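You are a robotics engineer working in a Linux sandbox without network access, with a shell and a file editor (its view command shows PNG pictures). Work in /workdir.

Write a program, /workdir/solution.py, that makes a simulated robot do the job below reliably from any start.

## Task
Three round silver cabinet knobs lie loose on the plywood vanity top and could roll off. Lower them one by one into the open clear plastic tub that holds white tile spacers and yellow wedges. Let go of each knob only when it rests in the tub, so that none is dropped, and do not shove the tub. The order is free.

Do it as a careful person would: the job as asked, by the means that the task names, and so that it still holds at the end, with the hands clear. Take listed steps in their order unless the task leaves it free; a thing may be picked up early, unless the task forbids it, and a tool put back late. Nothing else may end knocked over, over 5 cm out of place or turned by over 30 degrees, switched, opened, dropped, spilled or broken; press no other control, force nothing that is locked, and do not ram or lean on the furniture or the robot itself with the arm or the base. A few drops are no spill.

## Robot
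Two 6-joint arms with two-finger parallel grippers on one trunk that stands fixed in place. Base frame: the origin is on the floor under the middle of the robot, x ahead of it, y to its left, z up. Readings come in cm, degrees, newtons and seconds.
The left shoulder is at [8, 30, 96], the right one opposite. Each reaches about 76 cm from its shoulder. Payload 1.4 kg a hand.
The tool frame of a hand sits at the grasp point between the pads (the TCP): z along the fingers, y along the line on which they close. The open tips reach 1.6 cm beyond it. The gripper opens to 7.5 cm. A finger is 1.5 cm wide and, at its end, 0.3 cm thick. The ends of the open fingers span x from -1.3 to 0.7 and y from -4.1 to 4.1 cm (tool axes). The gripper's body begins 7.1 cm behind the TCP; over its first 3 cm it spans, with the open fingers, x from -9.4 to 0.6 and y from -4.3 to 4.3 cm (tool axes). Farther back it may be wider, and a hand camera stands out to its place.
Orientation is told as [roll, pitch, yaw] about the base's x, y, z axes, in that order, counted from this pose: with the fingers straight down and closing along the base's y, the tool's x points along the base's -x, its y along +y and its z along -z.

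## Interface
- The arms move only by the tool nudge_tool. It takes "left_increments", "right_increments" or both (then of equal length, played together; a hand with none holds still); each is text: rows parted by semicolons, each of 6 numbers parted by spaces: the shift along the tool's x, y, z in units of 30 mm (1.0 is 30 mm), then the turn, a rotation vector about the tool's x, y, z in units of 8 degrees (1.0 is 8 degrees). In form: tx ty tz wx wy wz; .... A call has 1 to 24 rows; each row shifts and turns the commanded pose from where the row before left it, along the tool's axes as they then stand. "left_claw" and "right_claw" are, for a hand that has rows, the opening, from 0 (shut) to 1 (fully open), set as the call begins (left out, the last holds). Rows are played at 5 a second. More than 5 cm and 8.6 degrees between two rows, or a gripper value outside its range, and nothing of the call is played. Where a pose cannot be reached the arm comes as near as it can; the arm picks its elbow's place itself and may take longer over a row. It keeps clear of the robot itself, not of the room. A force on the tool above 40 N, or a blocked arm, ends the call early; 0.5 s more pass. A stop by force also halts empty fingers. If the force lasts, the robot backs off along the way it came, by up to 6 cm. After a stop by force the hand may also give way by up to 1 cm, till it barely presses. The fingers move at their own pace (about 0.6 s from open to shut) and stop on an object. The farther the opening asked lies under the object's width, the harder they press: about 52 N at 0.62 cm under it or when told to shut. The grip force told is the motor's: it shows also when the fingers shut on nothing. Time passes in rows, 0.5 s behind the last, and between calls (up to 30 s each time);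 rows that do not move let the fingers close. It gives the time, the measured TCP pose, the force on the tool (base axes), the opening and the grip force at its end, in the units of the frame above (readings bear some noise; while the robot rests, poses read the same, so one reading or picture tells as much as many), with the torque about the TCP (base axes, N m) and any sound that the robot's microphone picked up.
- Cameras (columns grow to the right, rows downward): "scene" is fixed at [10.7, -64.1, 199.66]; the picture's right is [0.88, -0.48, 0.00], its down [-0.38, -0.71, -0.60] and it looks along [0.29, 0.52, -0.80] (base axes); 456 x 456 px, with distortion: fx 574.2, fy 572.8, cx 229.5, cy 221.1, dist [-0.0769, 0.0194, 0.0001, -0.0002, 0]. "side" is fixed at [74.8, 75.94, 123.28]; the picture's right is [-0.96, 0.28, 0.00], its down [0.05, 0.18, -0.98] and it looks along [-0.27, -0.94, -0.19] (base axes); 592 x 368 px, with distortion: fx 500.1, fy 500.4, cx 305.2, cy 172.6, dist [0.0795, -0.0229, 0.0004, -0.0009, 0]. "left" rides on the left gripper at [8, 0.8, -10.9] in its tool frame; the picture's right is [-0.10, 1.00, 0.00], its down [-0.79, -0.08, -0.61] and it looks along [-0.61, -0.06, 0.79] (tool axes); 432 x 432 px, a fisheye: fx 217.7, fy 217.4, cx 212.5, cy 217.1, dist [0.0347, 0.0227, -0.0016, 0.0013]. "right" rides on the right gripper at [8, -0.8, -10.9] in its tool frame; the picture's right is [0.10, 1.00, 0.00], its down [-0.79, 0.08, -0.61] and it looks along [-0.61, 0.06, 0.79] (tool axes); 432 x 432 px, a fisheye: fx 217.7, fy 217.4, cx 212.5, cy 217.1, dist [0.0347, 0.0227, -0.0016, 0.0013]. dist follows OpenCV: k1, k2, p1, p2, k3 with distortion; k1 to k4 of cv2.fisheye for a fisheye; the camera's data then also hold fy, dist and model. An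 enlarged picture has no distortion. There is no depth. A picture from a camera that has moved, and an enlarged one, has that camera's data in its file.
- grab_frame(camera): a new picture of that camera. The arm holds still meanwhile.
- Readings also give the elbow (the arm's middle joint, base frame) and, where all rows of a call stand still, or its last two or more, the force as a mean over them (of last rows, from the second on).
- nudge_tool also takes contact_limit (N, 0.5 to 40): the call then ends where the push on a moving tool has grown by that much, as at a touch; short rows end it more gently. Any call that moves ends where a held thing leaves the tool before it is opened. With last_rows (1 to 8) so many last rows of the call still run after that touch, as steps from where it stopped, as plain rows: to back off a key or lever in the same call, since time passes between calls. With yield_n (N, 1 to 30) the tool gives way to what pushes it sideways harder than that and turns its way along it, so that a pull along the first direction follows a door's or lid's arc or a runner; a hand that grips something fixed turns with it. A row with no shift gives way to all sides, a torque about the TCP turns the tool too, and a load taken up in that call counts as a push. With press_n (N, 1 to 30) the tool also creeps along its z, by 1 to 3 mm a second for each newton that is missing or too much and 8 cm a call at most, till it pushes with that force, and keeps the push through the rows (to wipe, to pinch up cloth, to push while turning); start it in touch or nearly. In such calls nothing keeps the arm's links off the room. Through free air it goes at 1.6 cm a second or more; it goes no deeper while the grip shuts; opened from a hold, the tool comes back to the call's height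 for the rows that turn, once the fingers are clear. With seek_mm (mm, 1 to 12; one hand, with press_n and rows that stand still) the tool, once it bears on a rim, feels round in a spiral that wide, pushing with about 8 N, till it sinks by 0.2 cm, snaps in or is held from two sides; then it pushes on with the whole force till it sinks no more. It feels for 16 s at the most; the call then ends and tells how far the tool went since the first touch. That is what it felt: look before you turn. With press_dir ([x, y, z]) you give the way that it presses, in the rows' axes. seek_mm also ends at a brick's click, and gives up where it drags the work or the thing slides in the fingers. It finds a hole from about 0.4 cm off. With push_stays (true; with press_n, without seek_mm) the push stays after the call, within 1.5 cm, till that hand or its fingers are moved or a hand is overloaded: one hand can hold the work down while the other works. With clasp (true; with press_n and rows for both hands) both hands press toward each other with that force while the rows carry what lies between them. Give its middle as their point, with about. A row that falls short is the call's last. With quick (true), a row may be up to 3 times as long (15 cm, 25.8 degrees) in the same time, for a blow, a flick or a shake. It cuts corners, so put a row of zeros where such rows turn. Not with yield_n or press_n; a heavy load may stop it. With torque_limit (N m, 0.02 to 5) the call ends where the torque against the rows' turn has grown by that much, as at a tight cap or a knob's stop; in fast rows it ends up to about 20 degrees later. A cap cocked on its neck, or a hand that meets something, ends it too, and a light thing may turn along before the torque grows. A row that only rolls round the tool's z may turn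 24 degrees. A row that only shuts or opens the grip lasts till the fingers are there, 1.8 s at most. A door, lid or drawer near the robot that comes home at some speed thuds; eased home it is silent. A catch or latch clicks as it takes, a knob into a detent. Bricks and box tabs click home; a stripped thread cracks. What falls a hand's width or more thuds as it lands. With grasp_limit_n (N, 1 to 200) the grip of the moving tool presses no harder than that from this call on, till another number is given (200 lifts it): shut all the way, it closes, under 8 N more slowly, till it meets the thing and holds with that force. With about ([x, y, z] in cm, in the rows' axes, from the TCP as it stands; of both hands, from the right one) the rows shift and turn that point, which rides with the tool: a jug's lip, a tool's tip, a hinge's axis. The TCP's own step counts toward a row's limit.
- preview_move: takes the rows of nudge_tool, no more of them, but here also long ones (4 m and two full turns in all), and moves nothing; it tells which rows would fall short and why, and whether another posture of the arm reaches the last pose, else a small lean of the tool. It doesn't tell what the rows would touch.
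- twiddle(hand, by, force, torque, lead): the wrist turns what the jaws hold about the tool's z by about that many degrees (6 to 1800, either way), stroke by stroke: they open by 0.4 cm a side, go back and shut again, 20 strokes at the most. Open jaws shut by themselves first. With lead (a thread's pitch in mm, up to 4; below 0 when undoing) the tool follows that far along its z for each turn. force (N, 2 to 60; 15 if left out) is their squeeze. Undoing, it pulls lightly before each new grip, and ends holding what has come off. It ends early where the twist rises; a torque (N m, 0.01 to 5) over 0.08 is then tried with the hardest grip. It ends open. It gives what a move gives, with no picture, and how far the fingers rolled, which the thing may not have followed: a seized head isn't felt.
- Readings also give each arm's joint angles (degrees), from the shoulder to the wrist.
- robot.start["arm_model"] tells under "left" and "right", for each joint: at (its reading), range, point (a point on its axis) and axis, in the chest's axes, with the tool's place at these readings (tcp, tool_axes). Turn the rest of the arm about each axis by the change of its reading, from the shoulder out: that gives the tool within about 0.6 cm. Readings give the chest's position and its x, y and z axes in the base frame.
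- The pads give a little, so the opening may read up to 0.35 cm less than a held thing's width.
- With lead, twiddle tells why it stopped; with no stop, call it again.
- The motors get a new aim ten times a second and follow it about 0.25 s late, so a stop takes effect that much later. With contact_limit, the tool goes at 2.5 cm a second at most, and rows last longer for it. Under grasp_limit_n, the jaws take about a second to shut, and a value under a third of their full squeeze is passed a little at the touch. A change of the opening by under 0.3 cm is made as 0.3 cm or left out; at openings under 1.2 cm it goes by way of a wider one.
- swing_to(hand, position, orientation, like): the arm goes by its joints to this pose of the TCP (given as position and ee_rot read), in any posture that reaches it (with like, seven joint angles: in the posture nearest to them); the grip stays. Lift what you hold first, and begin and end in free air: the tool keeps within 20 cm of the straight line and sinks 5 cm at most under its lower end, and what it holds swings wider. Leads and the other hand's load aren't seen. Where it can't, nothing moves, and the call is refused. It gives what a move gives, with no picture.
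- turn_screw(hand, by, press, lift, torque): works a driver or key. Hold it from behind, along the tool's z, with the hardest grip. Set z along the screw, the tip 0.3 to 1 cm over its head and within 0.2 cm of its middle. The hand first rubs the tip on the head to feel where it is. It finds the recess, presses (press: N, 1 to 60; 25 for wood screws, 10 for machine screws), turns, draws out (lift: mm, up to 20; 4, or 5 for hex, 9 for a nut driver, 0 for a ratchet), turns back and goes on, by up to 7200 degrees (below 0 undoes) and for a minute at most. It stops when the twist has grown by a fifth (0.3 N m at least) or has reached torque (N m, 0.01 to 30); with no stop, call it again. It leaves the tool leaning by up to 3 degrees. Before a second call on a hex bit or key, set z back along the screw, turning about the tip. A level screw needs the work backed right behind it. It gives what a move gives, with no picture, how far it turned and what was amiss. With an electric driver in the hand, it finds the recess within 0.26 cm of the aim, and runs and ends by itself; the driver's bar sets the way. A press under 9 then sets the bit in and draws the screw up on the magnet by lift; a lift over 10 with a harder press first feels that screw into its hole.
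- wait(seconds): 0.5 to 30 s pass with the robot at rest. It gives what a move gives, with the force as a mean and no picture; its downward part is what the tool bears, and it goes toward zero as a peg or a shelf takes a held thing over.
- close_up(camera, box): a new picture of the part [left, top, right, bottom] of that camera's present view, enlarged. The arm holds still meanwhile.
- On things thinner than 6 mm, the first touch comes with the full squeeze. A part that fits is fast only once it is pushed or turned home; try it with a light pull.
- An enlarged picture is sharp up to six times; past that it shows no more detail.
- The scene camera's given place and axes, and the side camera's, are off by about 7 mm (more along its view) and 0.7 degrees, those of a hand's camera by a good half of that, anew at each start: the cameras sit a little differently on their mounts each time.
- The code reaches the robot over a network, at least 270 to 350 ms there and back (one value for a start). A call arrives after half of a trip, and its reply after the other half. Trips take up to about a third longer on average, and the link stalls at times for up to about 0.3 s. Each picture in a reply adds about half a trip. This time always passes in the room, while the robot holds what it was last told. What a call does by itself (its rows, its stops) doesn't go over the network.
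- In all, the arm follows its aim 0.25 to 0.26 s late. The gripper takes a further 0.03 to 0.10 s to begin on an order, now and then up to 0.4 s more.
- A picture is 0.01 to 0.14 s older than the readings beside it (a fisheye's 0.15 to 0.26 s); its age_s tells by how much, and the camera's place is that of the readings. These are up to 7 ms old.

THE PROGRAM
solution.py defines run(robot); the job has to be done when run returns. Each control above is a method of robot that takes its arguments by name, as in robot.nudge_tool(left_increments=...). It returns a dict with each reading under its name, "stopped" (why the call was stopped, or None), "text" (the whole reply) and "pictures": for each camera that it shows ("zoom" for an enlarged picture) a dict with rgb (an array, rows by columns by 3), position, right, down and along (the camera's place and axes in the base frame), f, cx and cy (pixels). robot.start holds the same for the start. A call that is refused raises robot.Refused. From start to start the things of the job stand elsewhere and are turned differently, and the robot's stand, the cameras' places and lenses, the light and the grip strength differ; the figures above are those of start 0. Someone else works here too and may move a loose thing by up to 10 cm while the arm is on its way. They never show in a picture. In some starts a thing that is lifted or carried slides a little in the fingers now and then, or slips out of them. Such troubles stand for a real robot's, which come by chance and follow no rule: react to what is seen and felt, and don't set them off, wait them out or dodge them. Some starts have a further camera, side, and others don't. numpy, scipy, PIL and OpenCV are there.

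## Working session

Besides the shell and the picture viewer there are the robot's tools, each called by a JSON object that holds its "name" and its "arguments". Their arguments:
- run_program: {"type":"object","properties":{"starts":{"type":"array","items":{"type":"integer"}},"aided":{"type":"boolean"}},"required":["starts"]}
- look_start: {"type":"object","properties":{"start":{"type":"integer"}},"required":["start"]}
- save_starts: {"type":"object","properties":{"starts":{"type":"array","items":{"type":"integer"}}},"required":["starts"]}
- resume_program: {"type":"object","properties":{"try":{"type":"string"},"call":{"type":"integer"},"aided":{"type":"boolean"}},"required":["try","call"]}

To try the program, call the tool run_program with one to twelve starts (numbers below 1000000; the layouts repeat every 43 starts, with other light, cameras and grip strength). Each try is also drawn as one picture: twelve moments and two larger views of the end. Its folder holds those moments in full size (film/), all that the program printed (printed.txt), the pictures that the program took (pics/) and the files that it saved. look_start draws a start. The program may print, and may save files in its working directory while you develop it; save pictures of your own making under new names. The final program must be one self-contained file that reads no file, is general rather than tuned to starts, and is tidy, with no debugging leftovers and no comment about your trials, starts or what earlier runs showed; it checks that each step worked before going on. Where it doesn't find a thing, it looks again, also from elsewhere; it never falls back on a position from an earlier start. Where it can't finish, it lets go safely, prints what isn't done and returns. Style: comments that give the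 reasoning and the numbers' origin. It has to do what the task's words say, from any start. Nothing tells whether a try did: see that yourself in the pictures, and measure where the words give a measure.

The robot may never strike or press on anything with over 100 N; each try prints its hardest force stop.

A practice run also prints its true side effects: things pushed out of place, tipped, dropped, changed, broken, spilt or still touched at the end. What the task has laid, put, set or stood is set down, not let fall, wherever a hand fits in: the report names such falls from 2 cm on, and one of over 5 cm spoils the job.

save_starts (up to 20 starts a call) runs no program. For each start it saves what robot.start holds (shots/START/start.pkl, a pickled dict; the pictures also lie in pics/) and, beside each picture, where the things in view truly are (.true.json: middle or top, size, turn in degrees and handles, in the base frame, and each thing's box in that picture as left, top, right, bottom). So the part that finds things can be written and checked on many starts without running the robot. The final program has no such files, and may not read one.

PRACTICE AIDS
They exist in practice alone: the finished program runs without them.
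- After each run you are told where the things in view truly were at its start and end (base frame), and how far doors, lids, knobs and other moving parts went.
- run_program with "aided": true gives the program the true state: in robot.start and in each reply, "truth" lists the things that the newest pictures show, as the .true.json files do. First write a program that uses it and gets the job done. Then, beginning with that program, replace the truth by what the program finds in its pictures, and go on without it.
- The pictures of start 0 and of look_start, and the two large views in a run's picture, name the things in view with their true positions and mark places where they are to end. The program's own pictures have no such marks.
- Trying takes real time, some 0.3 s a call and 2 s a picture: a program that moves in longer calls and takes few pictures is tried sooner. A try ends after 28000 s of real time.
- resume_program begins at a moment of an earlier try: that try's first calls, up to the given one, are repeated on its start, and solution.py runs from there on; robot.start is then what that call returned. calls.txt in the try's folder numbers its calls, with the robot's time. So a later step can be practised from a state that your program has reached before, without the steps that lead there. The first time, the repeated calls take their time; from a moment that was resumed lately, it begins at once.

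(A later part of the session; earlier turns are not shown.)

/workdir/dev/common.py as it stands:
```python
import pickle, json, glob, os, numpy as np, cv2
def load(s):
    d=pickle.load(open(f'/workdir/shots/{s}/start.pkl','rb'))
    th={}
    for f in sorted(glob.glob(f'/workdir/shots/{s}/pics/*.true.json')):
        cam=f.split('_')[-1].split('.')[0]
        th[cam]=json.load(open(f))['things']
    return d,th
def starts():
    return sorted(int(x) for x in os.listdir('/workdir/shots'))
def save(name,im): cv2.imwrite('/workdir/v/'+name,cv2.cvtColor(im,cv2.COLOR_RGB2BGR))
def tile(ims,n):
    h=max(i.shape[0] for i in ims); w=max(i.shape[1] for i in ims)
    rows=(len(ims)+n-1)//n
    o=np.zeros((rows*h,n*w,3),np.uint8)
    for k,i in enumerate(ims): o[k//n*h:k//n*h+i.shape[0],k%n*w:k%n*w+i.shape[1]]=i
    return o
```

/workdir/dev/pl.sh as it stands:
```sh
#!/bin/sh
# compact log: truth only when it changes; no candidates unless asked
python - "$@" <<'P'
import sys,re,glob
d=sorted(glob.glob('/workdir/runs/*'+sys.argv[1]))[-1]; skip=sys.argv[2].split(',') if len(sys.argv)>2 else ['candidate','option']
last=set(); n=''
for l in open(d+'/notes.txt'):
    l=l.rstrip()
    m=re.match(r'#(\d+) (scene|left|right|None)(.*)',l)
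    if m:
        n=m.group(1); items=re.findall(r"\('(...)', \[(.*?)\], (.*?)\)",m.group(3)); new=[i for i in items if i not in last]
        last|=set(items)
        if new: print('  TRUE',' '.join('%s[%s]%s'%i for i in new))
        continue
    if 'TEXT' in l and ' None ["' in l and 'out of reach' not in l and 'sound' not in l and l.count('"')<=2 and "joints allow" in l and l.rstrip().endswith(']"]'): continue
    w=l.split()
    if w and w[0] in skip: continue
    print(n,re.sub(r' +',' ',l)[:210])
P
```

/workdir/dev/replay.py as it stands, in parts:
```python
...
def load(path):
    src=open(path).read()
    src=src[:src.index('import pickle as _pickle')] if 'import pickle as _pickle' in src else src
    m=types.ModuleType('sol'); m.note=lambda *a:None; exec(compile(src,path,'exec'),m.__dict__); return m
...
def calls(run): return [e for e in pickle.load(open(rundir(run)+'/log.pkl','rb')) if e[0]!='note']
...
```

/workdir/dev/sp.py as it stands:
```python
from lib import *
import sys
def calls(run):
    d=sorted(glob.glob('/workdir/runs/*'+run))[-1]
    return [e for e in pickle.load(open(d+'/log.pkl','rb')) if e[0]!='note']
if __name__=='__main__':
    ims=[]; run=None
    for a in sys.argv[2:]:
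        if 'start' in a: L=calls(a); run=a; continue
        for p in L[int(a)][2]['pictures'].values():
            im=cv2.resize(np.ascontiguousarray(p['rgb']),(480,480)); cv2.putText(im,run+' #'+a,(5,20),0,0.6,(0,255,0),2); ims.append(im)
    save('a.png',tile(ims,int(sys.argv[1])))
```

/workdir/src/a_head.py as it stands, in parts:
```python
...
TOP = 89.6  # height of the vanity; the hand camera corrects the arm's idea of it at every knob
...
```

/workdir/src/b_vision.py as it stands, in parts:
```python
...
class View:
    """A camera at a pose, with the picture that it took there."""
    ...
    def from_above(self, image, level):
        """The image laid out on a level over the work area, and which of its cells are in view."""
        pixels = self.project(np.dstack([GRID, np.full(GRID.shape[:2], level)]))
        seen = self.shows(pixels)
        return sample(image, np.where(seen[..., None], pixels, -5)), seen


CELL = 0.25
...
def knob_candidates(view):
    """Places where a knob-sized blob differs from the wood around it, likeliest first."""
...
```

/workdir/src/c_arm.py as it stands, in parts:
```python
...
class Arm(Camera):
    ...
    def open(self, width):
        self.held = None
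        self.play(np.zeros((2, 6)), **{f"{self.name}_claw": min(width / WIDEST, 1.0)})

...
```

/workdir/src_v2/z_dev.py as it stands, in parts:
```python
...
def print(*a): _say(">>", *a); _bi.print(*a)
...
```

```bash
cd /workdir; dev/pl.sh 028_start18 candidate,option,via,lower,tub,stayed,look,learnt,box,mount,task | cut -c1-175 | sed -n 1,400p | grep -v '^[0-9]*  sight .* 0\.[4-6][0-9] <' | head -230
```

```text
  TRUE cab[48.8, 29.8, 90.8]0 cle[58.9, 2.8, 93.5]111.0 cab[42.8, -5.6, 90.8]0 cab[44.2, 9.8, 90.8]0
14  ways <[49.61 29.23 89.6 ] yaw0 ax[0. 0.]> [('left', None, 1.6), ('right', None, -inf)]
14  ways <[44.9 9.07 89.6 ] yaw0 ax[0. 0.]> [('left', None, 1.6), ('right', None, 2.1)]
14  ways <[43.43 -6.5 89.6 ] yaw-0 ax[ 0. -0.]> [('left', None, 1.6), ('right', None, 2.1)]
14  pick left <[49.54 29.23 89.6 ] h-1 t40.0> 2.50
14  pick left <[49.54 29.23 89.6 ] h-1 t40.0> 2.50
18  pick left <[49.46 29.2 89.6 ] h-1 t40.0> 2.50
29  rim [-0.33 0.03 -0.05] [-0.15 -0.03 0.15] [-0.08 0.29 -0.45]
29  shut 2.88
29  shut 2.84
  TRUE cab[48.8, 29.9, 92.2]2
33  held [-0.29 0. -0.06] 0.22 0.40 2.84
33  ways <[44.9 9.07 89.6 ] yaw0 ax[0. 0.]> [('left', None, 1.92), ('right', None, 2.1)]
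33  ways <[43.43 -6.5 89.6 ] yaw-0 ax[ 0. -0.]> [('left', None, 1.92), ('right', None, 2.1)]
33  drop [-2.25 -2.4 3.26] <[62.67 0.69 93.12] h-48 t44.5> <[ 62.57 0.73 100.66] h-45 t51.0> 1.97
  TRUE cab[55.9, 7.9, 101.8]12
36  held [-0.28 0.02 -0.09] 0.39 0.42 2.84
37  ways <[44.9 9.07 89.6 ] yaw0 ax[0. 0.]> [('left', None, 1.85), ('right', None, 2.07)]
37  ways <[43.43 -6.5 89.6 ] yaw-0 ax[ 0. -0.]> [('left', None, 1.85), ('right', None, 2.1)]
37  drop [-2.25 -2.4 3.26] <[62.66 0.58 93.15] h-48 t46.0> <[ 62.55 0.62 100.68] h-45 t52.5> 1.89
  TRUE cab[61.6, 1.4, 101.9]12
39  drop [-2.25 -2.4 3.26] <[62.66 0.59 93.15] h-48 t46.0> <[ 62.56 0.64 100.68] h-45 t52.5> 1.90
  TRUE cab[61.7, 1.4, 99.3]10
  TRUE cab[61.7, 1.3, 97.2]8
45  held [-0.26 0.02 -0.11] 0.34 0.35 2.84
  TRUE cab[62.0, 1.3, 93.9]7
59  stowed <[62.89 0.21 92.88] yaw-46 ax[-4.4 4.4]> <[62.81 0.38 92.98] yaw0 ax[-2.8 7. ]> 0.64
70  ways <[44.9 9.07 89.6 ] yaw0 ax[0. 0.]> [('left', None, 1.18), ('right', None, 1.3)]
70  ways <[43.43 -6.5 89.6 ] yaw-0 ax[ 0. -0.]> [('left', None, 1.18), ('right', None, 1.31)]
70  pick right <[43.37 -6.54 89.6 ] h32 t40.0> 2.50
70  pick right <[43.37 -6.54 89.6 ] h32 t40.0> 2.50
76  pick right <[43.39 -6.55 89.6 ] h32 t40.0> 2.50
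83  rim [-0.29 0.06 -0.03] [-0.08 -0.13 0.19] [-0.12 -0.21 -0.64]
83  shut 3.02
83  shut 2.99
83 #86 TEXT 133.3 stopped in row 3 (right hand): the held thing left the tool; the commanded pose is now the measured one ['stopped in row 3 (right hand): the held thing left 
83 >> Setback: a knob slipped out of the fingers.
  TRUE cab[45.0, -4.4, 90.9]0
95  ways <[45.61 -5.25 89.6 ] yaw-0 ax[ 0. -0.]> [('left', None, 1.18), ('right', None, 1.31)]
95  ways <[44.9 9.07 89.6 ] yaw0 ax[0. 0.]> [('left', None, 1.18), ('right', None, 1.3)]
95  pick right <[45.55 -5.29 89.6 ] h32 t40.0> 2.50
95  pick right <[45.55 -5.29 89.6 ] h32 t40.0> 2.50
101  pick right <[45.55 -5.29 89.6 ] h32 t40.0> 2.50
108  rim [-0.24 0.08 -0.07] [-0.02 -0.11 0.19] [-0.17 0.14 -0.55]
108  shut 3.10
108  shut 3.02
  TRUE cab[45.1, -4.3, 92.2]2
112  held [-0.25 0. -0.08] 0.51 0.43 3.02
112  ways <[44.9 9.07 89.6 ] yaw0 ax[0. 0.]> [('left', None, 1.18), ('right', None, 1.3)]
112  drop [ 0.75 -0. 3.02] <[59.38 2.53 92.91] h21 t44.5> <[ 59.3 2.47 100.69] h22 t51.7> 1.34
112 #113 TEXT 181.7 stopped in row 5 (right hand): the held thing left the tool; the commanded pose is now the measured one ['stopped in row 5 (right hand): the held thing lef
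112 >> Setback: a knob slipped out of the fingers.
  TRUE cab[51.1, -1.0, 90.7]109
123  ways <[44.9 9.07 89.6 ] yaw0 ax[0. 0.]> [('left', None, 1.18), ('right', None, 1.3)]
123  ways <[50.68 -1.72 91.22] h-8 t69.4> [('left', None, -2.43), ('right', None, -2.28), ('left', 1, -2.41), ('right', 0, -inf)]
123  pick right <[44.85 9.02 89.6 ] h45 t40.0> 2.48
123  pick right <[44.85 9.02 89.6 ] h45 t40.0> 2.48
128  pick right <[44.83 9. 89.6 ] h45 t40.0> 2.49
136  rim [-0.35 -0.04 0.05] [-0.19 -0.14 0.21] [-0.12 -0.01 -0.86]
141  rim [-0.22 -0.11 0. ] [-0.14 0.01 0.26] [0.26 0.28 0.47]
141  shut 2.66
141 >> Setback: the fingers did not close squarely on the knob.
  TRUE cab[44.1, 9.9, 90.9]0
155  ways <[44.79 9.13 89.6 ] yaw-0 ax[ 0. -0.]> [('left', None, 1.18), ('right', None, 1.31)]
155  ways <[50.68 -1.72 91.22] h-8 t69.4> [('left', None, -2.43), ('right', None, -2.28), ('left', 1, -2.41), ('right', 0, -inf)]
155  pick right <[50.97 -1.79 90.08] h17 t42.5> -1.48
159  pick right <[50.97 -1.79 90.08] h17 t42.5> -1.48
162  pick right <[50.94 -1.81 90.08] h17 t42.5> -1.48
169  rim [-0.71 0.02 -0.68] [ 0.02 -0. 0.02] [ 0.08 -0.1 -0.26]
169  shut 2.81
169  shut 2.81
169 #173 TEXT 275.7 stopped in row 3 (right hand): the held thing left the tool; the commanded pose is now the measured one ['stopped in row 3 (right hand): the held thing lef
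169 >> Setback: a knob slipped out of the fingers.
  TRUE cab[62.3, 1.4, 93.9]7 cle[59.9, 3.1, 93.5]110.0 cab[52.3, -0.7, 90.7]109
234  ways <[44.79 9.13 89.6 ] yaw0 ax[0. 0.]> [('left', None, 1.18), ('right', None, 1.31)]
234  ways <[53.21 -8.93 91.22] h37 t69.4> [('left', None, -inf), ('right', None, -1.95), ('left', 0, -inf), ('right', 0, -inf)]
234  pick right <[53.42 -8.73 90.08] h17 t42.5> -1.18
234  pick right <[53.42 -8.73 90.08] h17 t42.5> -1.18
242  other <[52.91 -6.2 93.19] h40 t69.6> 0.20 0.18
242  sight right <[52.08 -6.78 93.47] h38 t69.2> 0.18 <[53.77 -8.62 96.04] h17 t49.1>
242 >> Setback: the knob is not where it was.
275  ways <[44.79 9.13 89.6 ] yaw0 ax[0. 0.]> [('left', None, 1.18), ('right', None, 1.31)]
275  ways <[51.24 -2.62 91.22] h50 t69.4> [('left', None, -inf), ('right', None, -inf), ('left', 0, -inf), ('right', 0, -inf)]
275  pick right <[44.74 9.08 89.6 ] h45 t40.0> 2.50
275  pick right <[44.74 9.08 89.6 ] h45 t40.0> 2.50
281  pick right <[44.73 9.08 89.6 ] h45 t40.0> 2.50
288  rim [-0.37 -0.07 0.05] [-0.22 -0.13 0.2 ] [-0.32 0.15 -0.53]
296  rim [-0.06 -0.11 -0.1 ] [-0.01 0.14 0.28] [-0.15 0.13 -0.34]
301  rim [-0.16 -0.06 -0.15] [-0.01 0.07 0.18] [ 0.01 -0.04 0.54]
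301  shut 2.92
301  shut 2.88
  TRUE cab[44.1, 9.9, 92.5]2
306  held [-0.17 -0.01 -0.17] 0.54 0.40 2.88
306  ways <[51.24 -2.62 91.22] h50 t69.4> [('left', None, -inf), ('right', None, -inf), ('left', 0, -inf), ('right', 0, -inf)]
306  drop [ 1.5 -0. 3.12] <[59.19 3.28 92.92] h31 t41.5> <[ 59.11 3.23 100.6 ] h31 t48.7> 1.35
306 #307 TEXT 529.8 stopped in row 6 (right hand): the held thing left the tool; the commanded pose is now the measured one ['stopped in row 6 (right hand): the held thing lef
306 >> Setback: a knob slipped out of the fingers.
  TRUE cab[42.4, 9.9, 90.7]109
322  ways <[44.2 9.15 91.22] h175 t69.4> [('left', None, 1.17), ('right', None, 1.28)]
322  ways <[51.24 -2.62 91.22] h50 t69.4> [('left', None, -inf), ('right', None, -inf), ('left', 0, -inf), ('right', 0, -inf)]
322  pick right <[43.01 9.08 89.78] h83 t40.0> 2.20
322  pick right <[43.01 9.08 89.78] h83 t40.0> 2.20
327  pick right <[43.01 9.08 89.78] h83 t40.0> 2.18
334  rim [-0.74 -0.09 -0.52] [-0.09 -0.04 0.12] [-0.07 0.03 -0.57]
334  shut 2.92
334  shut 2.88
  TRUE cab[42.3, 9.9, 92.2]110
339  held [-0.7 0.09 -0.57] 1.41 0.53 2.88
339  ways <[51.24 -2.62 91.22] h50 t69.4> [('left', None, -inf), ('right', None, -inf), ('left', 0, -inf), ('right', 0, -inf)]
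339  drop [ 1.5 -0.8 3.12] <[59.76 3.7 93.03] h31 t46.0> <[ 59.67 3.64 100.7 ] h31 t53.2> 1.46
  TRUE cab[51.8, 0.2, 101.3]108
344  held [-0.61 0.06 -0.69] 1.75 0.43 2.88
345  ways <[51.24 -2.62 91.22] h50 t69.4> [('left', None, -2.71), ('right', None, -inf), ('left', 0, -inf), ('right', 0, -inf)]
345  drop [ 1.5 -0.8 3.12] <[59.89 3.85 93.03] h31 t49.0> <[ 59.8 3.79 100.7 ] h31 t56.1> 1.28
  TRUE cab[59.9, 5.5, 101.4]108
348  drop [ 1.5 -0.8 3.12] <[59.89 3.85 93.03] h31 t49.0> <[ 59.8 3.79 100.7 ] h31 t56.1> 1.33
  TRUE cab[59.8, 4.8, 98.6]108
  TRUE cab[60.0, 5.0, 97.5]108
354  held [-0.6 0.06 -0.74] 0.48 0.44 2.84
  TRUE cab[60.3, 5.3, 93.2]116
368  stowed <[60.5 2.76 94.11] h119 t71.3> <[60.49 3.05 94.25] h140 t72.6> 0.38
386  ways <[51.24 -2.62 91.22] h50 t69.4> [('left', None, -2.68), ('right', None, -inf), ('left', 0, -inf), ('right', 0, -inf)]
386  pick left <[51.49 -2.34 90.08] h24 t45.0> -1.85
386  pick left <[51.49 -2.34 90.08] h24 t45.0> -1.85
392  other <[52.27 -1.05 90.86] h-60 t74.5> 0.43 0.27
392  sight left <[52.27 -1.05 90.86] h-60 t74.5> 0.38 <[51.66 -2.72 95.75] h19 t48.5>
392  pick left <[53.04 -1.83 89.78] h-124 t10.0> -inf
392 >> Setback: the knob is out of this arm's reach after all.
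407  ways <[52.28 -1.07 91.22] h-60 t69.4> [('left', None, -inf), ('right', None, -inf), ('left', 0, -inf), ('right', 0, -inf)]
407 >> 2 of 3 knobs were set down in the tub.
407 >> Not done: a knob is still on the vanity, at x 52, y -1.
```

View /workdir/runs/028_start18/film.png

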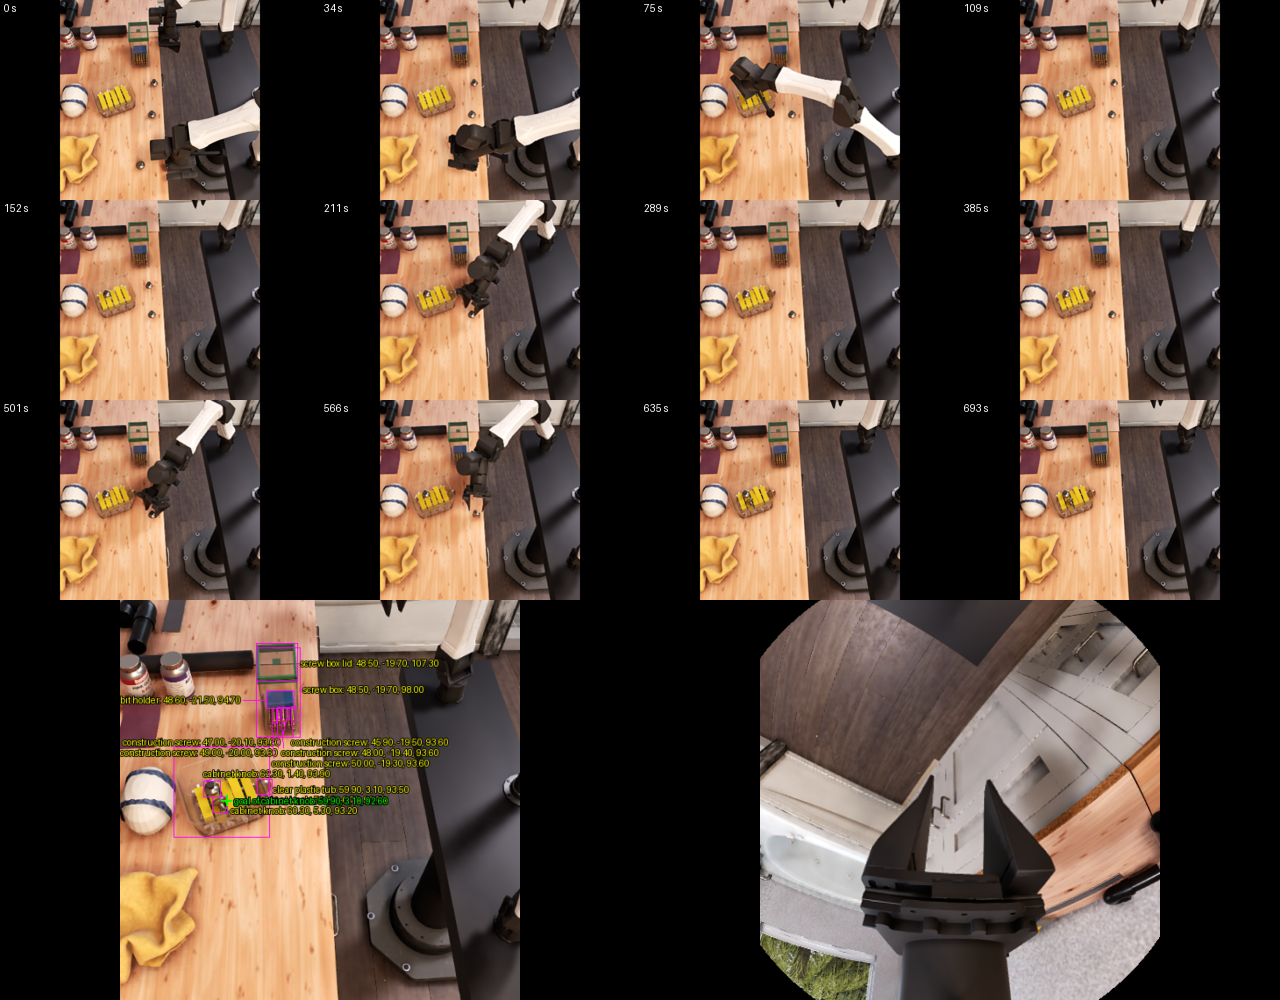

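```bash
cd /workdir/dev; python - <<'E'
from replay import *
L=calls('028_start18')
for n in range(158,180):
    e=L[n]; r=e[2]
    T=[(t['name'][:3],t['centre'],t.get('tilt'),t.get('yaw')) for t in r.get('truth',[]) if ('knob' in t['name'] and t['centre'][2]<93 and t['centre'][1]<5) or 'tub' in t['name']]
    if e[0]=='nudge_tool':
        s='left' if 'left_increments' in e[1] else 'right'
        print(n,len(e[1][s+'_increments'].split(';')),r[s+'_position'],r[s+'_ee_rot'],r[s+'_gripper_width'],T)
    else: print(n,e[0],T)
print([t for t in L[169][2]['truth'] if 'knob' in t['name'] or 'tub' in t['name']])
E
python sp.py 3 028_start18 159 162 167 169 392 393 2>&1 | tail -3
```

```text
158 4 [49.92, -0.93, 104.3] [6.3, -50.1, 12.4] 4.57 [('cle', [58.9, 2.8, 93.5], 0, 111.0), ('cab', [51.1, -1.0, 90.7], 109, 121.0)]
159 close_up [('cle', [58.9, 2.8, 93.5], 0, 111.0), ('cab', [51.1, -1.0, 90.7], 109, 121.0)]
160 3 [50.06, -1.22, 98.16] [6.3, -50.1, 12.5] 4.57 [('cle', [58.9, 2.8, 93.5], 0, 111.0), ('cab', [51.1, -1.0, 90.7], 109, 121.0)]
161 close_up [('cle', [58.9, 2.8, 93.5], 0, 111.0), ('cab', [51.1, -1.0, 90.7], 109, 121.0)]
162 close_up [('cle', [58.9, 2.8, 93.5], 0, 111.0), ('cab', [51.1, -1.0, 90.7], 109, 121.0)]
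163 4 [50.04, -1.26, 94.82] [4.4, -46.8, 14.0] 4.57 [('cle', [58.9, 2.8, 93.5], 0, 111.0), ('cab', [51.1, -1.0, 90.7], 109, 121.0)]
164 close_up [('cle', [58.9, 2.8, 93.5], 0, 111.0), ('cab', [51.1, -1.0, 90.7], 109, 121.0)]
165 2 [50.09, -1.21, 92.93] [3.3, -44.8, 14.8] 4.57 [('cle', [58.9, 2.8, 93.5], 0, 111.0), ('cab', [51.1, -1.0, 90.7], 109, 121.0)]
166 close_up [('cle', [58.9, 2.8, 93.5], 0, 111.0), ('cab', [51.1, -1.0, 90.7], 109, 121.0)]
167 2 [50.19, -1.13, 91.85] [2.7, -43.5, 15.3] 4.57 [('cle', [58.9, 2.8, 93.5], 0, 111.0), ('cab', [51.1, -1.0, 90.7], 109, 121.0)]
168 1 [50.23, -1.09, 91.55] [2.5, -43.1, 15.4] 4.57 [('cle', [58.9, 2.8, 93.5], 0, 111.0), ('cab', [51.1, -1.0, 90.7], 109, 121.0)]
169 close_up [('cle', [58.9, 2.8, 93.5], 0, 111.0), ('cab', [51.1, -1.0, 90.7], 109, 121.0)]
170 3 [50.25, -1.09, 91.58] [2.4, -43.1, 15.5] 2.81 [('cle', [58.9, 2.8, 93.5], 0, 111.0), ('cab', [51.1, -1.1, 90.7], 110, 121.0)]
171 3 [50.28, -1.08, 91.59] [2.4, -43.2, 15.4] 2.81 [('cle', [58.9, 2.8, 93.5], 0, 111.0), ('cab', [51.1, -1.0, 90.7], 109, 121.0)]
172 3 [50.23, -1.12, 92.37] [2.9, -43.8, 15.1] 2.81 [('cle', [58.9, 2.8, 93.5], 0, 111.0), ('cab', [51.0, -1.0, 91.5], 109, 120.0)]
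173 3 [50.41, -0.96, 93.5] [3.6, -44.8, 14.6] 0.0 [('cle', [59.9, 3.1, 93.5], 0, 110.0), ('cab', [52.3, -0.7, 90.7], 109, 70.0)]
174 9 [50.24, -1.13, 100.84] [8.5, -52.4, 10.9] 0.0 [('cle', [59.9, 3.1, 93.5], 0, 110.0), ('cab', [52.3, -0.7, 90.7], 109, 70.0)]
175 2 [50.19, -1.16, 101.7] [9.1, -53.2, 10.4] 0.0 [('cle', [59.9, 3.1, 93.5], 0, 110.0), ('cab', [52.3, -0.7, 90.7], 109, 70.0)]
176 8 [35.01, -17.87, 102.91] [9.9, -55.3, 9.5] 0.0 [('cle', [59.9, 3.1, 93.5], 0, 110.0), ('cab', [52.3, -0.7, 90.7], 109, 70.0)]
177 3 [34.78, -17.94, 101.99] [9.5, -53.6, 10.2] 0.0 [('cle', [59.9, 3.1, 93.5], 0, 110.0), ('cab', [52.3, -0.7, 90.7], 109, 70.0)]
178 22 [18.09, -50.42, 97.49] [1.4, -6.1, -60.7] 0.0 [('cle', [59.9, 3.1, 93.5], 0, 110.0), ('cab', [52.3, -0.7, 90.7], 109, 70.0)]
179 grab_frame [('cle', [59.9, 3.1, 93.5], 0, 110.0), ('cab', [52.3, -0.7, 90.7], 109, 70.0)]
[{'name': 'cabinet knob', 'centre': [62.0, 1.3, 93.9], 'size': [3.2, 3.2, 2.5], 'yaw': 23.0, 'tilt': 7, 'foot_top_z': [92.5, 95.3]}, {'name': 'clear plastic tub', 'centre': [58.9, 2.8, 93.5], 'size': [13.5, 15.0, 7.8], 'yaw': 111.0, 'tilt': 0, 'foot_top_z': [89.6, 97.4]}, {'name': 'cabinet knob', 'centre': [51.1, -1.0, 90.7], 'size': [3.2, 3.2, 2.5], 'yaw': 121.0, 'tilt': 109, 'foot_top_z': [88.3, 93.1]}, {'name': 'cabinet knob', 'centre': [44.1, 9.9, 90.9], 'size': [3.2, 3.2, 2.5], 'yaw': -16.0, 'tilt': 0, 'foot_top_z': [89.6, 92.1]}]
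```

```bash
cd /workdir; dev/pl.sh 028_start18 option,via,lower,stayed,look,learnt,box,mount,task,ways | cut -c1-150 | awk '$1>=173 && $1<=275' ; cat dev/sp.py
```

```text
181  tub scene <[60.46 1.19 89.6 ] yaw111 ax[0. 0.]> 0.48
182  candidate scene <[44.79 9.13 89.6 ] yaw0 ax[0. 0.]> 0.62
183  candidate scene <[ 78.73 -14.32 91.22] h-60 t69.4> 0.10
184  candidate scene <[77.35 -7.02 91.22] h101 t69.4> 0.05
185  candidate scene <[ 78.64 -24.7 91.22] h-150 t69.4> 0.08
186  candidate scene <[ 78.77 -20.6 91.22] h-137 t69.4> 0.02
187  candidate scene <[ 74.54 -28.95 91.22] h-90 t69.4> 0.13
188  candidate scene <[77.65 19.15 91.22] h-50 t69.4> 0.08
189  candidate scene <[ 47.21 -35.86 91.22] h-130 t69.4> 0.15
190  candidate scene <[ 78.16 -37.4 91.22] h-99 t69.4> 0.19
191  candidate scene <[73.85 5.03 91.22] h-129 t69.4> 0.19
194  candidate left <[44.72 8.24 89.6 ] yaw0 ax[0. 0.]> 0.58
195  candidate left <[78.94 46.04 91.22] h0 t69.4> 0.13
196  candidate left <[62.53 -0.45 89.6 ] yaw0 ax[0. 0.]> 0.68
197  candidate left <[78.97 41.86 89.6 ] yaw0 ax[0. 0.]> 0.06
198  candidate left <[59.85 21.69 91.22] h-1 t69.4> 0.06
199  candidate left <[78.98 37.28 89.6 ] yaw0 ax[0. 0.]> 0.10
200  candidate left <[ 83.79 -19.96 91.22] h-30 t69.4> 0.08
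201  candidate left <[ 71.58 -20.68 91.22] h-100 t69.4> 0.11
202  candidate left <[78.42 -6.85 91.22] h-1 t69.4> 0.12
203  candidate left <[59.69 25.51 91.22] h10 t69.4> 0.19
207  candidate right <[43.84 8.48 89.6 ] yaw-0 ax[ 0. -0.]> 0.54
208  candidate right <[51.27 -2.61 91.22] h50 t69.4> 0.29
209  candidate right <[86.6 37.34 91.22] h-179 t69.4> 0.07
210  candidate right <[83.7 46.51 91.22] h70 t69.4> 0.14
211  candidate right <[ 78.87 -42.1 92.1 ] h-90 t0.0> 0.09
212  candidate right <[85.58 13.52 91.22] h-135 t69.4> 0.17
213  candidate right <[83.71 50.19 91.22] h60 t69.4> 0.11
214  candidate right <[84.15 35.04 91.22] h30 t69.4> 0.09
215  candidate right <[ 59.04 -13.04 91.22] h-170 t69.4> 0.12
216  candidate right <[69.73 -2.56 91.22] h10 t69.4> 0.21
220  candidate left <[62.74 0.2 89.6 ] yaw0 ax[0. 0.]> 0.55
221  candidate left <[71.35 20.8 92.1 ] h167 t0.0> 0.13
222  candidate left <[ 84.16 -11.99 91.22] h-61 t69.4> 0.17
223  candidate left <[ 78.18 -18.11 92.1 ] h10 t0.0> 0.05
224  candidate left <[66.62 1.74 89.6 ] yaw-0 ax[ 0. -0.]> 0.20
225  candidate left <[60.63 28.24 91.22] h-10 t69.4> 0.20
229  candidate right <[ 51.6 -38.01 91.22] h-1 t69.4> 0.30
230  candidate right <[ 63.4 -30.41 91.22] h0 t69.4> 0.21
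231  candidate right <[ 84.27 -42.6 91.22] h41 t69.4> 0.11
232  candidate right <[78.29 11.52 91.22] h-81 t69.4> 0.10
233  candidate right <[ 64.33 -14.16 91.22] h-171 t69.4> 0.18
234  candidate right <[53.21 -8.93 91.22] h37 t69.4> 0.31
234  pick right <[53.42 -8.73 90.08] h17 t42.5> -1.18
234  pick right <[53.42 -8.73 90.08] h17 t42.5> -1.18
242  other <[52.91 -6.2 93.19] h40 t69.6> 0.20 0.18
242  sight right <[52.08 -6.78 93.47] h38 t69.2> 0.18 <[53.77 -8.62 96.04] h17 t49.1>
242 >> Setback: the knob is not where it was.
248  tub scene <[60.46 1.19 89.6 ] yaw111 ax[0. 0.]> 0.47
249  candidate scene <[44.79 9.13 89.6 ] yaw0 ax[0. 0.]> 0.62
250  candidate scene <[ 78.65 -14.36 91.22] h-50 t69.4> 0.10
251  candidate scene <[77.27 -6.99 91.22] h101 t69.4> 0.06
252  candidate scene <[ 78.6 -24.69 91.22] h-151 t69.4> 0.08
253  candidate scene <[ 78.74 -20.34 91.22] h-138 t69.4> 0.02
254  candidate scene <[ 74.54 -28.95 91.22] h-90 t69.4> 0.13
255  candidate scene <[78.1 17.72 91.22] h110 t69.4> 0.08
256  candidate scene <[ 78.14 -37.38 91.22] h-98 t69.4> 0.19
257  candidate scene <[ 47.21 -35.86 91.22] h-130 t69.4> 0.15
258  candidate scene <[73.32 5.53 91.22] h-141 t69.4> 0.18
261  candidate left <[44.7 8.22 89.6 ] yaw0 ax[0. 0.]> 0.60
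262  candidate left <[62.6 -0.53 89.6 ] yaw0 ax[0. 0.]> 0.68
263  candidate left <[78.96 45.97 91.22] h10 t69.4> 0.13
264  candidate left <[ 83.79 -19.96 91.22] h-40 t69.4> 0.08
265  candidate left <[78.99 37.24 89.6 ] yaw0 ax[0. 0.]> 0.10
266  candidate left <[ 71.59 -20.68 91.22] h-100 t69.4> 0.11
267  candidate left <[71.87 -3.26 91.22] h-10 t69.4> 0.14
268  candidate left <[65.82 21.26 89.6 ] yaw-0 ax[ 0. -0.]> 0.05
269  candidate left <[76.52 1.13 91.22] h-41 t69.4> 0.18
270  candidate left <[76.35 54.22 92.1 ] h-132 t0.0> 0.11
274  candidate right <[43.8 8.36 89.6 ] yaw-0 ax[ 0. -0.]> 0.53
275  candidate right <[51.24 -2.62 91.22] h50 t69.4> 0.31
275  pick right <[44.74 9.08 89.6 ] h45 t40.0> 2.50
275  pick right <[44.74 9.08 89.6 ] h45 t40.0> 2.50
from lib import *
import sys
def calls(run):
    d=sorted(glob.glob('/workdir/runs/*'+run))[-1]
    return [e for e in pickle.load(open(d+'/log.pkl','rb')) if e[0]!='note']
if __name__=='__main__':
    ims=[]; run=None
    for a in sys.argv[2:]:
        if 'start' in a: L=calls(a); run=a; continue
        for p in L[int(a)][2]['pictures'].values():
            im=cv2.resize(np.ascontiguousarray(p['rgb']),(480,480)); cv2.putText(im,run+' #'+a,(5,20),0,0.6,(0,255,0),2); ims.append(im)
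    save('a.png',tile(ims,int(sys.argv[1])))
```

```bash
cd /workdir/dev; python sp.py 3 028_start18 162 169 181 206 208 392 027_start4 99 313 325
```

```text
(no output)
```

View /workdir/v/a.png

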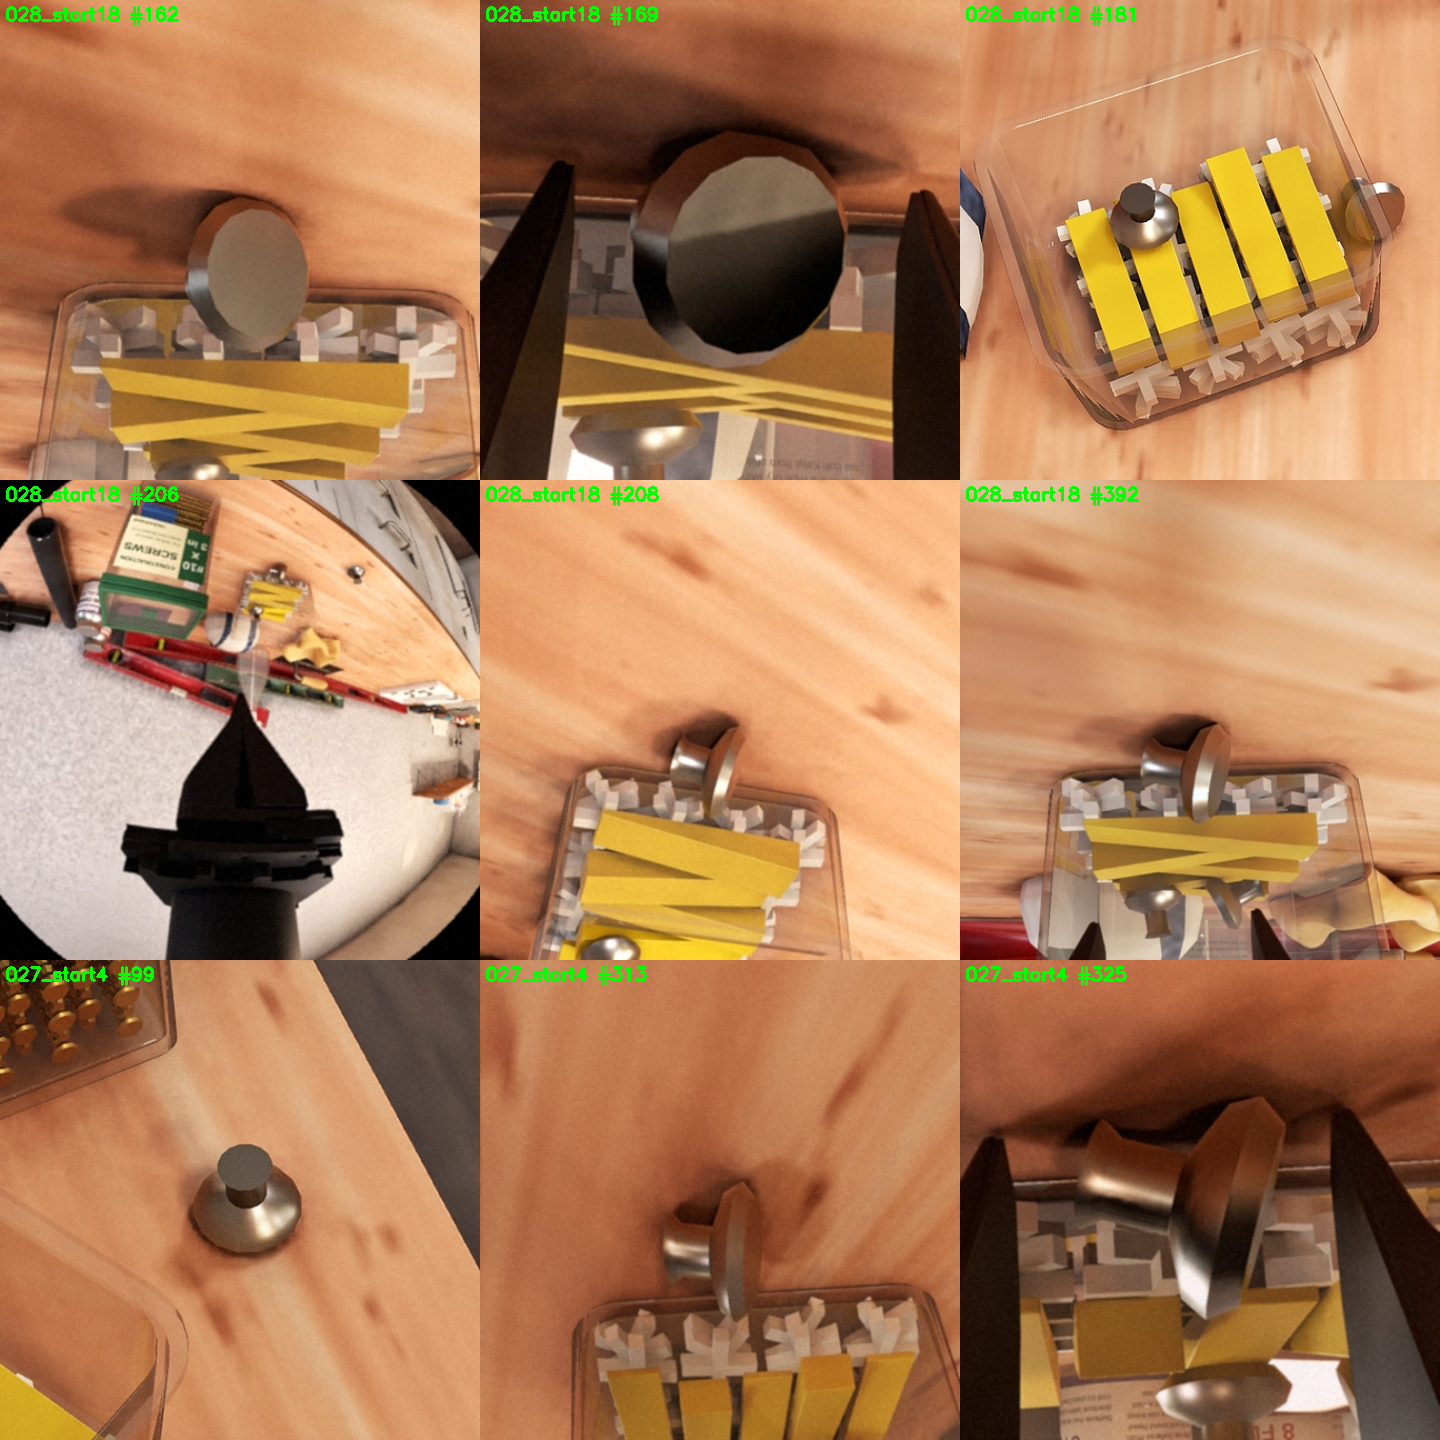

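```bash
cd /workdir/dev; cat x7.py; cat mkexp.py; cat lib.py | head -40; ls; cat > cand.py <<'E'
"""candidate scores: true vs false"""
import pickle,glob,sys,numpy as np
rows=[]
for d in sorted(glob.glob('/workdir/runs/02[0-9]_*')+glob.glob('/workdir/runs/03*')):
    try: L=pickle.load(open(d+'/log.pkl','rb'))
    except Exception: continue
    T=[];n=-1
    for e in L:
        if e[0]!='note':
            n+=1
            T=[t for t in e[2].get('truth',[]) if 'knob' in t['name']]
        elif e[1]=='candidate':
            cam,(at,ax),q=e[2]; mid=at+ax[:,2]*1.25
            t=min(T,key=lambda t:np.linalg.norm(mid[:2]-t['centre'][:2])) if T else None
            dist=np.linalg.norm(mid[:2]-t['centre'][:2]) if t else 99
            rows.append((d.split('/')[-1],n,cam,mid,q,dist,t and t['tilt'],ax[2,2]))
for r in rows:
    if r[5]<4 and (r[4]<0.45 or r[6]>30): print('TRUE ',r[0],r[1],r[2],r[3].round(1),'q %.2f d %.1f tilt %s est %.1f'%r[4:])
for r in rows:
    if r[5]>=4 and r[4]>0.24: print('FALSE',r[0],r[1],r[2],r[3].round(1),'q %.2f d %.1f tilt %s est %.1f'%r[4:])
print(len(rows),sum(r[5]>=4 for r in rows))
E
python cand.py
```

```text
_stow, _n = Job.stow, [0]
def _toppling_stow(self, arm):
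    if stands(arm.hand @ arm.held) and _n[0] < 3:
        _n[0] += 1
        self.rise(arm, 6)
        h = arm.hand; tilt = math.degrees(math.acos(-h.axes[2, 2]))
        goal = Pose(h.at, aimed(bearing(h.axes[:, 2]), tilt + 32))
        try:
            if arm.reaches(Pose.stack([goal]), 0)[0] and self.room.clearance(arm, Pose.stack([goal]), hand_balls(4.6))[0] > 1: arm.move(goal)
        finally:
            arm.open(4.6)
        raise Setback("TEST released over the vanity")
    _stow(self, arm)
Job.stow = _toppling_stow
"""mkexp.py RUN CALL expfile: build a solution.py that resumes at CALL with the job state of a replay (dev only)"""
from replay import *
import base64,glob
run,upto,exp=sys.argv[1],int(sys.argv[2]),sys.argv[3]
state={}
def patch(m,job,r):
    def snap():
        P=lambda p:None if p is None else (p.at.tolist(),p.axes.tolist())
        if 'room' in state: return
        state['room']=dict(tub=P(job.room.tub),box=P(job.room.box),loose=[P(k) for k in job.room.loose],stowed=[P(k) for k in job.room.stowed])
        state['arms']=[dict(reading=P(a.reading),command=P(last[a.name]),mount=P(a.mount),held=P(a.held),offset=a.offset.tolist(),twist=a.twist.tolist(),doubt=a.doubt,width=a.width) for a in job.arms]
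    last={a.name:a.command for a in job.arms}
    for arm in job.arms:
        def wrap(arm=arm,play=arm.play):
            def f(rows,**o):
                try: play(rows,**o)
                except Stop: snap(); raise
                except Exception: last[arm.name]=arm.command; raise
                last[arm.name]=arm.command
            return f
        arm.play=wrap()
    for c in job.arms+[job.scene]:
        for nm in ('look','close_up'):
            def wrap(g=getattr(c,nm)):
                def f(*a):
                    try: return g(*a)
                    except Stop: snap(); raise
                return f
            setattr(c,nm,wrap())
m,job,r=replay(run,upto,patch=patch)
start=dict(r.start); start.pop('truth',None); start['pictures']={k:{**v,'rgb':np.zeros_like(v['rgb'])} for k,v in start['pictures'].items()}
import zlib
blob=base64.b64encode(zlib.compress(pickle.dumps((start,state)))).decode()
src=''.join(open(f).read() for f in sorted(glob.glob('/workdir/src/[a-e]_*.py')))
src+='''
def restore(robot):
    import pickle,base64,zlib
    start,state=pickle.loads(zlib.decompress(base64.b64decode("%s")))
    robot.start=start; job=Job(robot); P=lambda p:None if p is None else Pose(*p); R=state['room']
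    job.room.tub,job.room.box=P(R['tub']),P(R['box']); job.room.loose=[P(k) for k in R['loose']]; job.room.stowed=[P(k) for k in R['stowed']]
    for a,s in zip(job.arms,state['arms']):
        a.reading,a.command,a.mount,a.held=[P(s[k]) for k in ('reading','command','mount','held')]
        a.offset,a.twist,a.doubt,a.width=np.array(s['offset']),np.array(s['twist']),s['doubt'],s['width']
    return job
'''%blob
src+=open(exp).read()+open('/workdir/src/z_dev.py').read()
open('/workdir/solution.py','w').write(src); print(len(blob),state['room'].keys())
import glob

for _f in ('a_head','b_vision','c_arm','d_plan'): exec(compile(open(f'/workdir/src/{_f}.py').read(),_f,'exec'))
from common import *
np.set_printoptions(precision=2,suppress=True,linewidth=200)
def overlay(shape,pose,half=None,size=500,extra=None):
    v=shape.view; P,uv,n=shape.drawn(pose); c=(uv.min(0)+uv.max(0))/2; h=(uv.max(0)-uv.min(0)).max()*0.7 if half is None else half*v.scale(pose.at); k=size/2/h
    M=np.array([[k,0,size/2-k*c[0]],[0,k,size/2-k*c[1]]]); im=cv2.warpAffine(v.rgb.astype(np.uint8),M,(size,size),flags=cv2.INTER_CUBIC)
    for u,m in zip((uv-c)*k+size/2,n):
        cv2.circle(im,tuple(int(round(x)) for x in u),2,(0,255,0),-1); cv2.line(im,tuple(int(round(x)) for x in u),tuple(int(round(x)) for x in u+5*m),(0,0,255),1)
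    if extra is not None:
        for u in (v.project(extra)-c)*k+size/2: cv2.circle(im,tuple(int(round(x)) for x in u),1,(255,0,255),-1)
    return im
def rim(pose,inset=0,z=7.8):
    h=TUB_HALF-inset; r=TUB_CORNER-inset; P=[]
    for k,(sx,sy) in enumerate(((1,1),(-1,1),(-1,-1),(1,-1))):
        for a in np.linspace(k*90,k*90+90,6): P.append([(h[0]-r)*sx+r*math.cos(math.radians(a)),(h[1]-r)*sy+r*math.sin(math.radians(a)),z])
    P=np.array(P); Q=np.roll(P,-1,0); out=[]
    for a,b in zip(P,Q): out+=list(np.linspace(a,b,max(2,int(np.linalg.norm(a-b)/0.5))))
    return pose.place(np.array(out))
a1.py
a2.py
a3.py
a4.py
a5.py
a6.py
a7.py
a8.py
a9.py
base0.py
cand.py
common.py
dist.py
e1.py
e2.py
e3.py
e30.py
e31.py
e32.py
e33.py
e4.py
e5.py
e6.py
ed.py
exp_grip.py
g1.py
geo.py
grab_ts.py
jl.py
kin.py
lib.py
lib0.py
m1.py
m2.py
m3.py
m4.py
mkexp.py
p0.py
pl.sh
rel.py
replay.py
show.py
sp.py
st.py
t0.py
t1.py
t10.py
t11.py
t12.py
t13.py
t14.py
t15.py
t16.py
t17.py
t18.py
t19.py
t2.py
t20.py
t3.py
t4.py
t5.py
t6.py
t7.py
t8.py
t9.py
t_kin.py
td.py
td2.py
td3.py
vis0.py
vis1.py
x1.py
x2.py
x3.py
x4.py
x5.py
x6.py
x7.py
TRUE  021_start0 160 left [59.5  0.5 90.8] q 0.36 d 2.8 tilt 120 est -0.4
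TRUE  021_start0 164 right [ 48.4 -12.6  90.8] q 0.43 d 2.2 tilt 0 est 1.0
TRUE  021_start14 104 scene [46.4 14.4 90.8] q 0.38 d 0.7 tilt 109 est -0.4
TRUE  021_start14 163 scene [46.4 14.4 90.8] q 0.38 d 0.7 tilt 109 est -0.4
TRUE  021_start14 189 scene [45.  18.3 90.8] q 0.41 d 0.6 tilt 109 est -0.4
TRUE  021_start14 215 scene [45.  16.4 90.8] q 0.43 d 0.6 tilt 109 est -0.4
TRUE  021_start14 273 scene [45.  16.4 90.8] q 0.43 d 0.6 tilt 109 est -0.4
TRUE  021_start14 302 scene [51.3 12.8 90.8] q 0.42 d 0.7 tilt 109 est -0.4
TRUE  021_start14 329 scene [50.7 10.  90.8] q 0.44 d 0.7 tilt 109 est -0.4
TRUE  021_start14 372 scene [50.2  3.9 90.8] q 0.24 d 1.6 tilt 109 est -0.4
TRUE  021_start14 382 left [52.3  3.4 90.8] q 0.26 d 3.4 tilt 109 est -0.4
TRUE  021_start14 398 scene [50.2  3.9 90.8] q 0.24 d 1.6 tilt 109 est -0.4
TRUE  021_start14 409 left [52.3  3.3 90.8] q 0.27 d 3.4 tilt 109 est -0.4
TRUE  021_start14 425 scene [50.2  3.9 90.8] q 0.24 d 1.6 tilt 109 est -0.4
TRUE  021_start14 435 left [52.2  3.3 90.8] q 0.27 d 3.4 tilt 109 est -0.4
TRUE  021_start14 451 scene [50.2  3.9 90.8] q 0.24 d 1.6 tilt 109 est -0.4
TRUE  021_start14 461 left [52.2  3.3 90.8] q 0.27 d 3.3 tilt 109 est -0.4
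TRUE  021_start14 477 scene [50.2  3.9 90.8] q 0.24 d 1.6 tilt 109 est -0.4
TRUE  021_start14 487 left [52.2  3.3 90.8] q 0.27 d 3.3 tilt 109 est -0.4
TRUE  021_start6 256 scene [57.3 14.6 90.8] q 0.44 d 0.9 tilt 109 est -0.4
TRUE  021_start6 314 scene [52.9  7.3 90.8] q 0.43 d 0.9 tilt 109 est -0.4
TRUE  021_start6 338 scene [52.8  9.3 90.8] q 0.43 d 0.9 tilt 109 est -0.4
TRUE  026_start19 142 scene [69.4 13.4 90.8] q 0.39 d 1.5 tilt 109 est -0.4
TRUE  026_start19 167 scene [67.3 13.6 90.8] q 0.37 d 1.4 tilt 109 est -0.4
TRUE  026_start5 16 scene [47.2 -0.3 90.8] q 0.17 d 1.4 tilt 0 est -0.4
TRUE  026_start5 58 scene [47.2 -0.3 90.8] q 0.16 d 1.4 tilt 0 est -0.4
TRUE  026_start5 95 scene [47.2 -0.3 90.8] q 0.17 d 1.4 tilt 0 est -0.4
TRUE  026_start5 133 scene [47.2 -0.3 90.8] q 0.18 d 1.4 tilt 0 est -0.4
TRUE  027_start4 101 scene [48.8  2.8 90.8] q 0.44 d 0.4 tilt 109 est -0.4
TRUE  027_start4 108 scene [48.8  2.8 90.8] q 0.44 d 0.4 tilt 109 est -0.4
TRUE  027_start4 115 scene [48.8  2.8 90.8] q 0.43 d 0.4 tilt 109 est -0.4
TRUE  027_start4 168 scene [48.8  2.8 90.8] q 0.43 d 0.4 tilt 109 est -0.4
TRUE  027_start4 194 scene [48.8  2.9 90.8] q 0.44 d 0.4 tilt 109 est -0.4
TRUE  027_start4 222 scene [48.8  2.9 90.8] q 0.44 d 0.4 tilt 109 est -0.4
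TRUE  027_start4 248 scene [43.7 -7.  90.8] q 0.40 d 0.5 tilt 109 est -0.4
TRUE  027_start4 249 scene [48.8  2.9 90.8] q 0.44 d 0.4 tilt 109 est -0.4
TRUE  027_start4 309 scene [48.8  2.8 90.8] q 0.44 d 0.4 tilt 109 est -0.4
TRUE  028_start18 123 scene [51.8 -1.9 90.8] q 0.42 d 1.1 tilt 109 est -0.4
TRUE  028_start18 155 scene [51.8 -1.9 90.8] q 0.42 d 1.1 tilt 109 est -0.4
TRUE  028_start18 208 right [52.  -1.7 90.8] q 0.29 d 1.0 tilt 109 est -0.4
TRUE  028_start18 275 right [52.  -1.7 90.8] q 0.31 d 1.1 tilt 109 est -0.4
TRUE  028_start18 316 scene [43.   9.3 90.8] q 0.50 d 0.9 tilt 109 est -0.4
FALSE 021_start0 168 right [ 59.3 -38.4  90.8] q 0.29 d 30.0 tilt 0 est -0.4
FALSE 021_start0 279 right [ 59.2 -38.4  90.8] q 0.28 d 39.2 tilt 120 est -0.4
FALSE 025_start14 53 left [72.6  1.2 90.8] q 0.25 d 18.0 tilt 7 est -0.4
FALSE 028_start18 229 right [ 52.8 -38.   90.8] q 0.30 d 37.3 tilt 109 est -0.4
FALSE 028_start18 234 right [54.1 -8.2 90.8] q 0.31 d 7.7 tilt 109 est -0.4
723 406
```

```bash
cd /workdir/dev; cat > nb.py <<'E'
from lib import *
from sp import calls
def view_of(run,n):
    L=calls(run); e=L[n]; p=list(e[2]['pictures'].values())[0]; T=e[2]['truth']
    return View(p),T,e
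if __name__=='__main__':
  ims=[]
  for run,ns in (('028_start18',range(175,235)),('021_start14',range(366,400))):
    L=calls(run)
    for n in ns:
        if L[n][0]!='grab_frame' or L[n+1][0]=='grab_frame': continue
        v,T,e=view_of(run,n)
        K=[t['centre'] for t in T if 'knob' in t['name'] and t['centre'][2]<92]
        c=knob_candidates(v)
        print(run,n,e[1]['camera'],len(c),[(k[:2],[(i,(g.at[:2]-k[:2]).round(1).tolist()) for i,g in enumerate(c) if np.linalg.norm(g.at[:2]-k[:2])<4.5]) for k in K])
        plan,_=v.from_above(v.rgb,TOP+0.9); im=cv2.resize(plan[:160,80:280].astype(np.uint8),None,fx=2.5,fy=2.5)
        for g in c: cv2.circle(im,(int(((g.at[1]+45)/CELL-80)*2.5),int((g.at[0]-30)/CELL*2.5)),3,(0,255,0),-1)
        cv2.putText(im,'%s %d'%(run,n),(5,15),0,0.5,(0,255,0),1); ims.append(im)
  save('a.png',tile(ims,3))
E
python nb.py
```

```text
028_start18 179 scene 40 [([52.3, -0.7], [(14, [0.5, -1.3]), (33, [4.0, 1.7])]), ([44.1, 9.9], [(0, [0.6, -0.9]), (27, [-4.4, 0.6])])]
028_start18 193 left 14 [([52.3, -0.7], []), ([44.1, 9.9], [(0, [2.4, -1.7])])]
028_start18 206 right 24 [([52.3, -0.7], [(1, [-0.3, 0.4])]), ([44.1, 9.9], [(0, [-0.4, 0.3])])]
028_start18 219 left 9 [([52.3, -0.7], []), ([44.1, 9.9], [])]
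028_start18 228 right 16 [([52.3, -0.7], []), ([44.1, 9.9], [])]
021_start14 367 scene 28 [([49.7, 5.5], [(4, [0.5, -1.5])])]
021_start14 381 left 24 [([49.7, 5.5], [(1, [1.8, -3.5])])]
021_start14 393 scene 27 [([49.7, 5.5], [(4, [0.5, -1.5])])]
```

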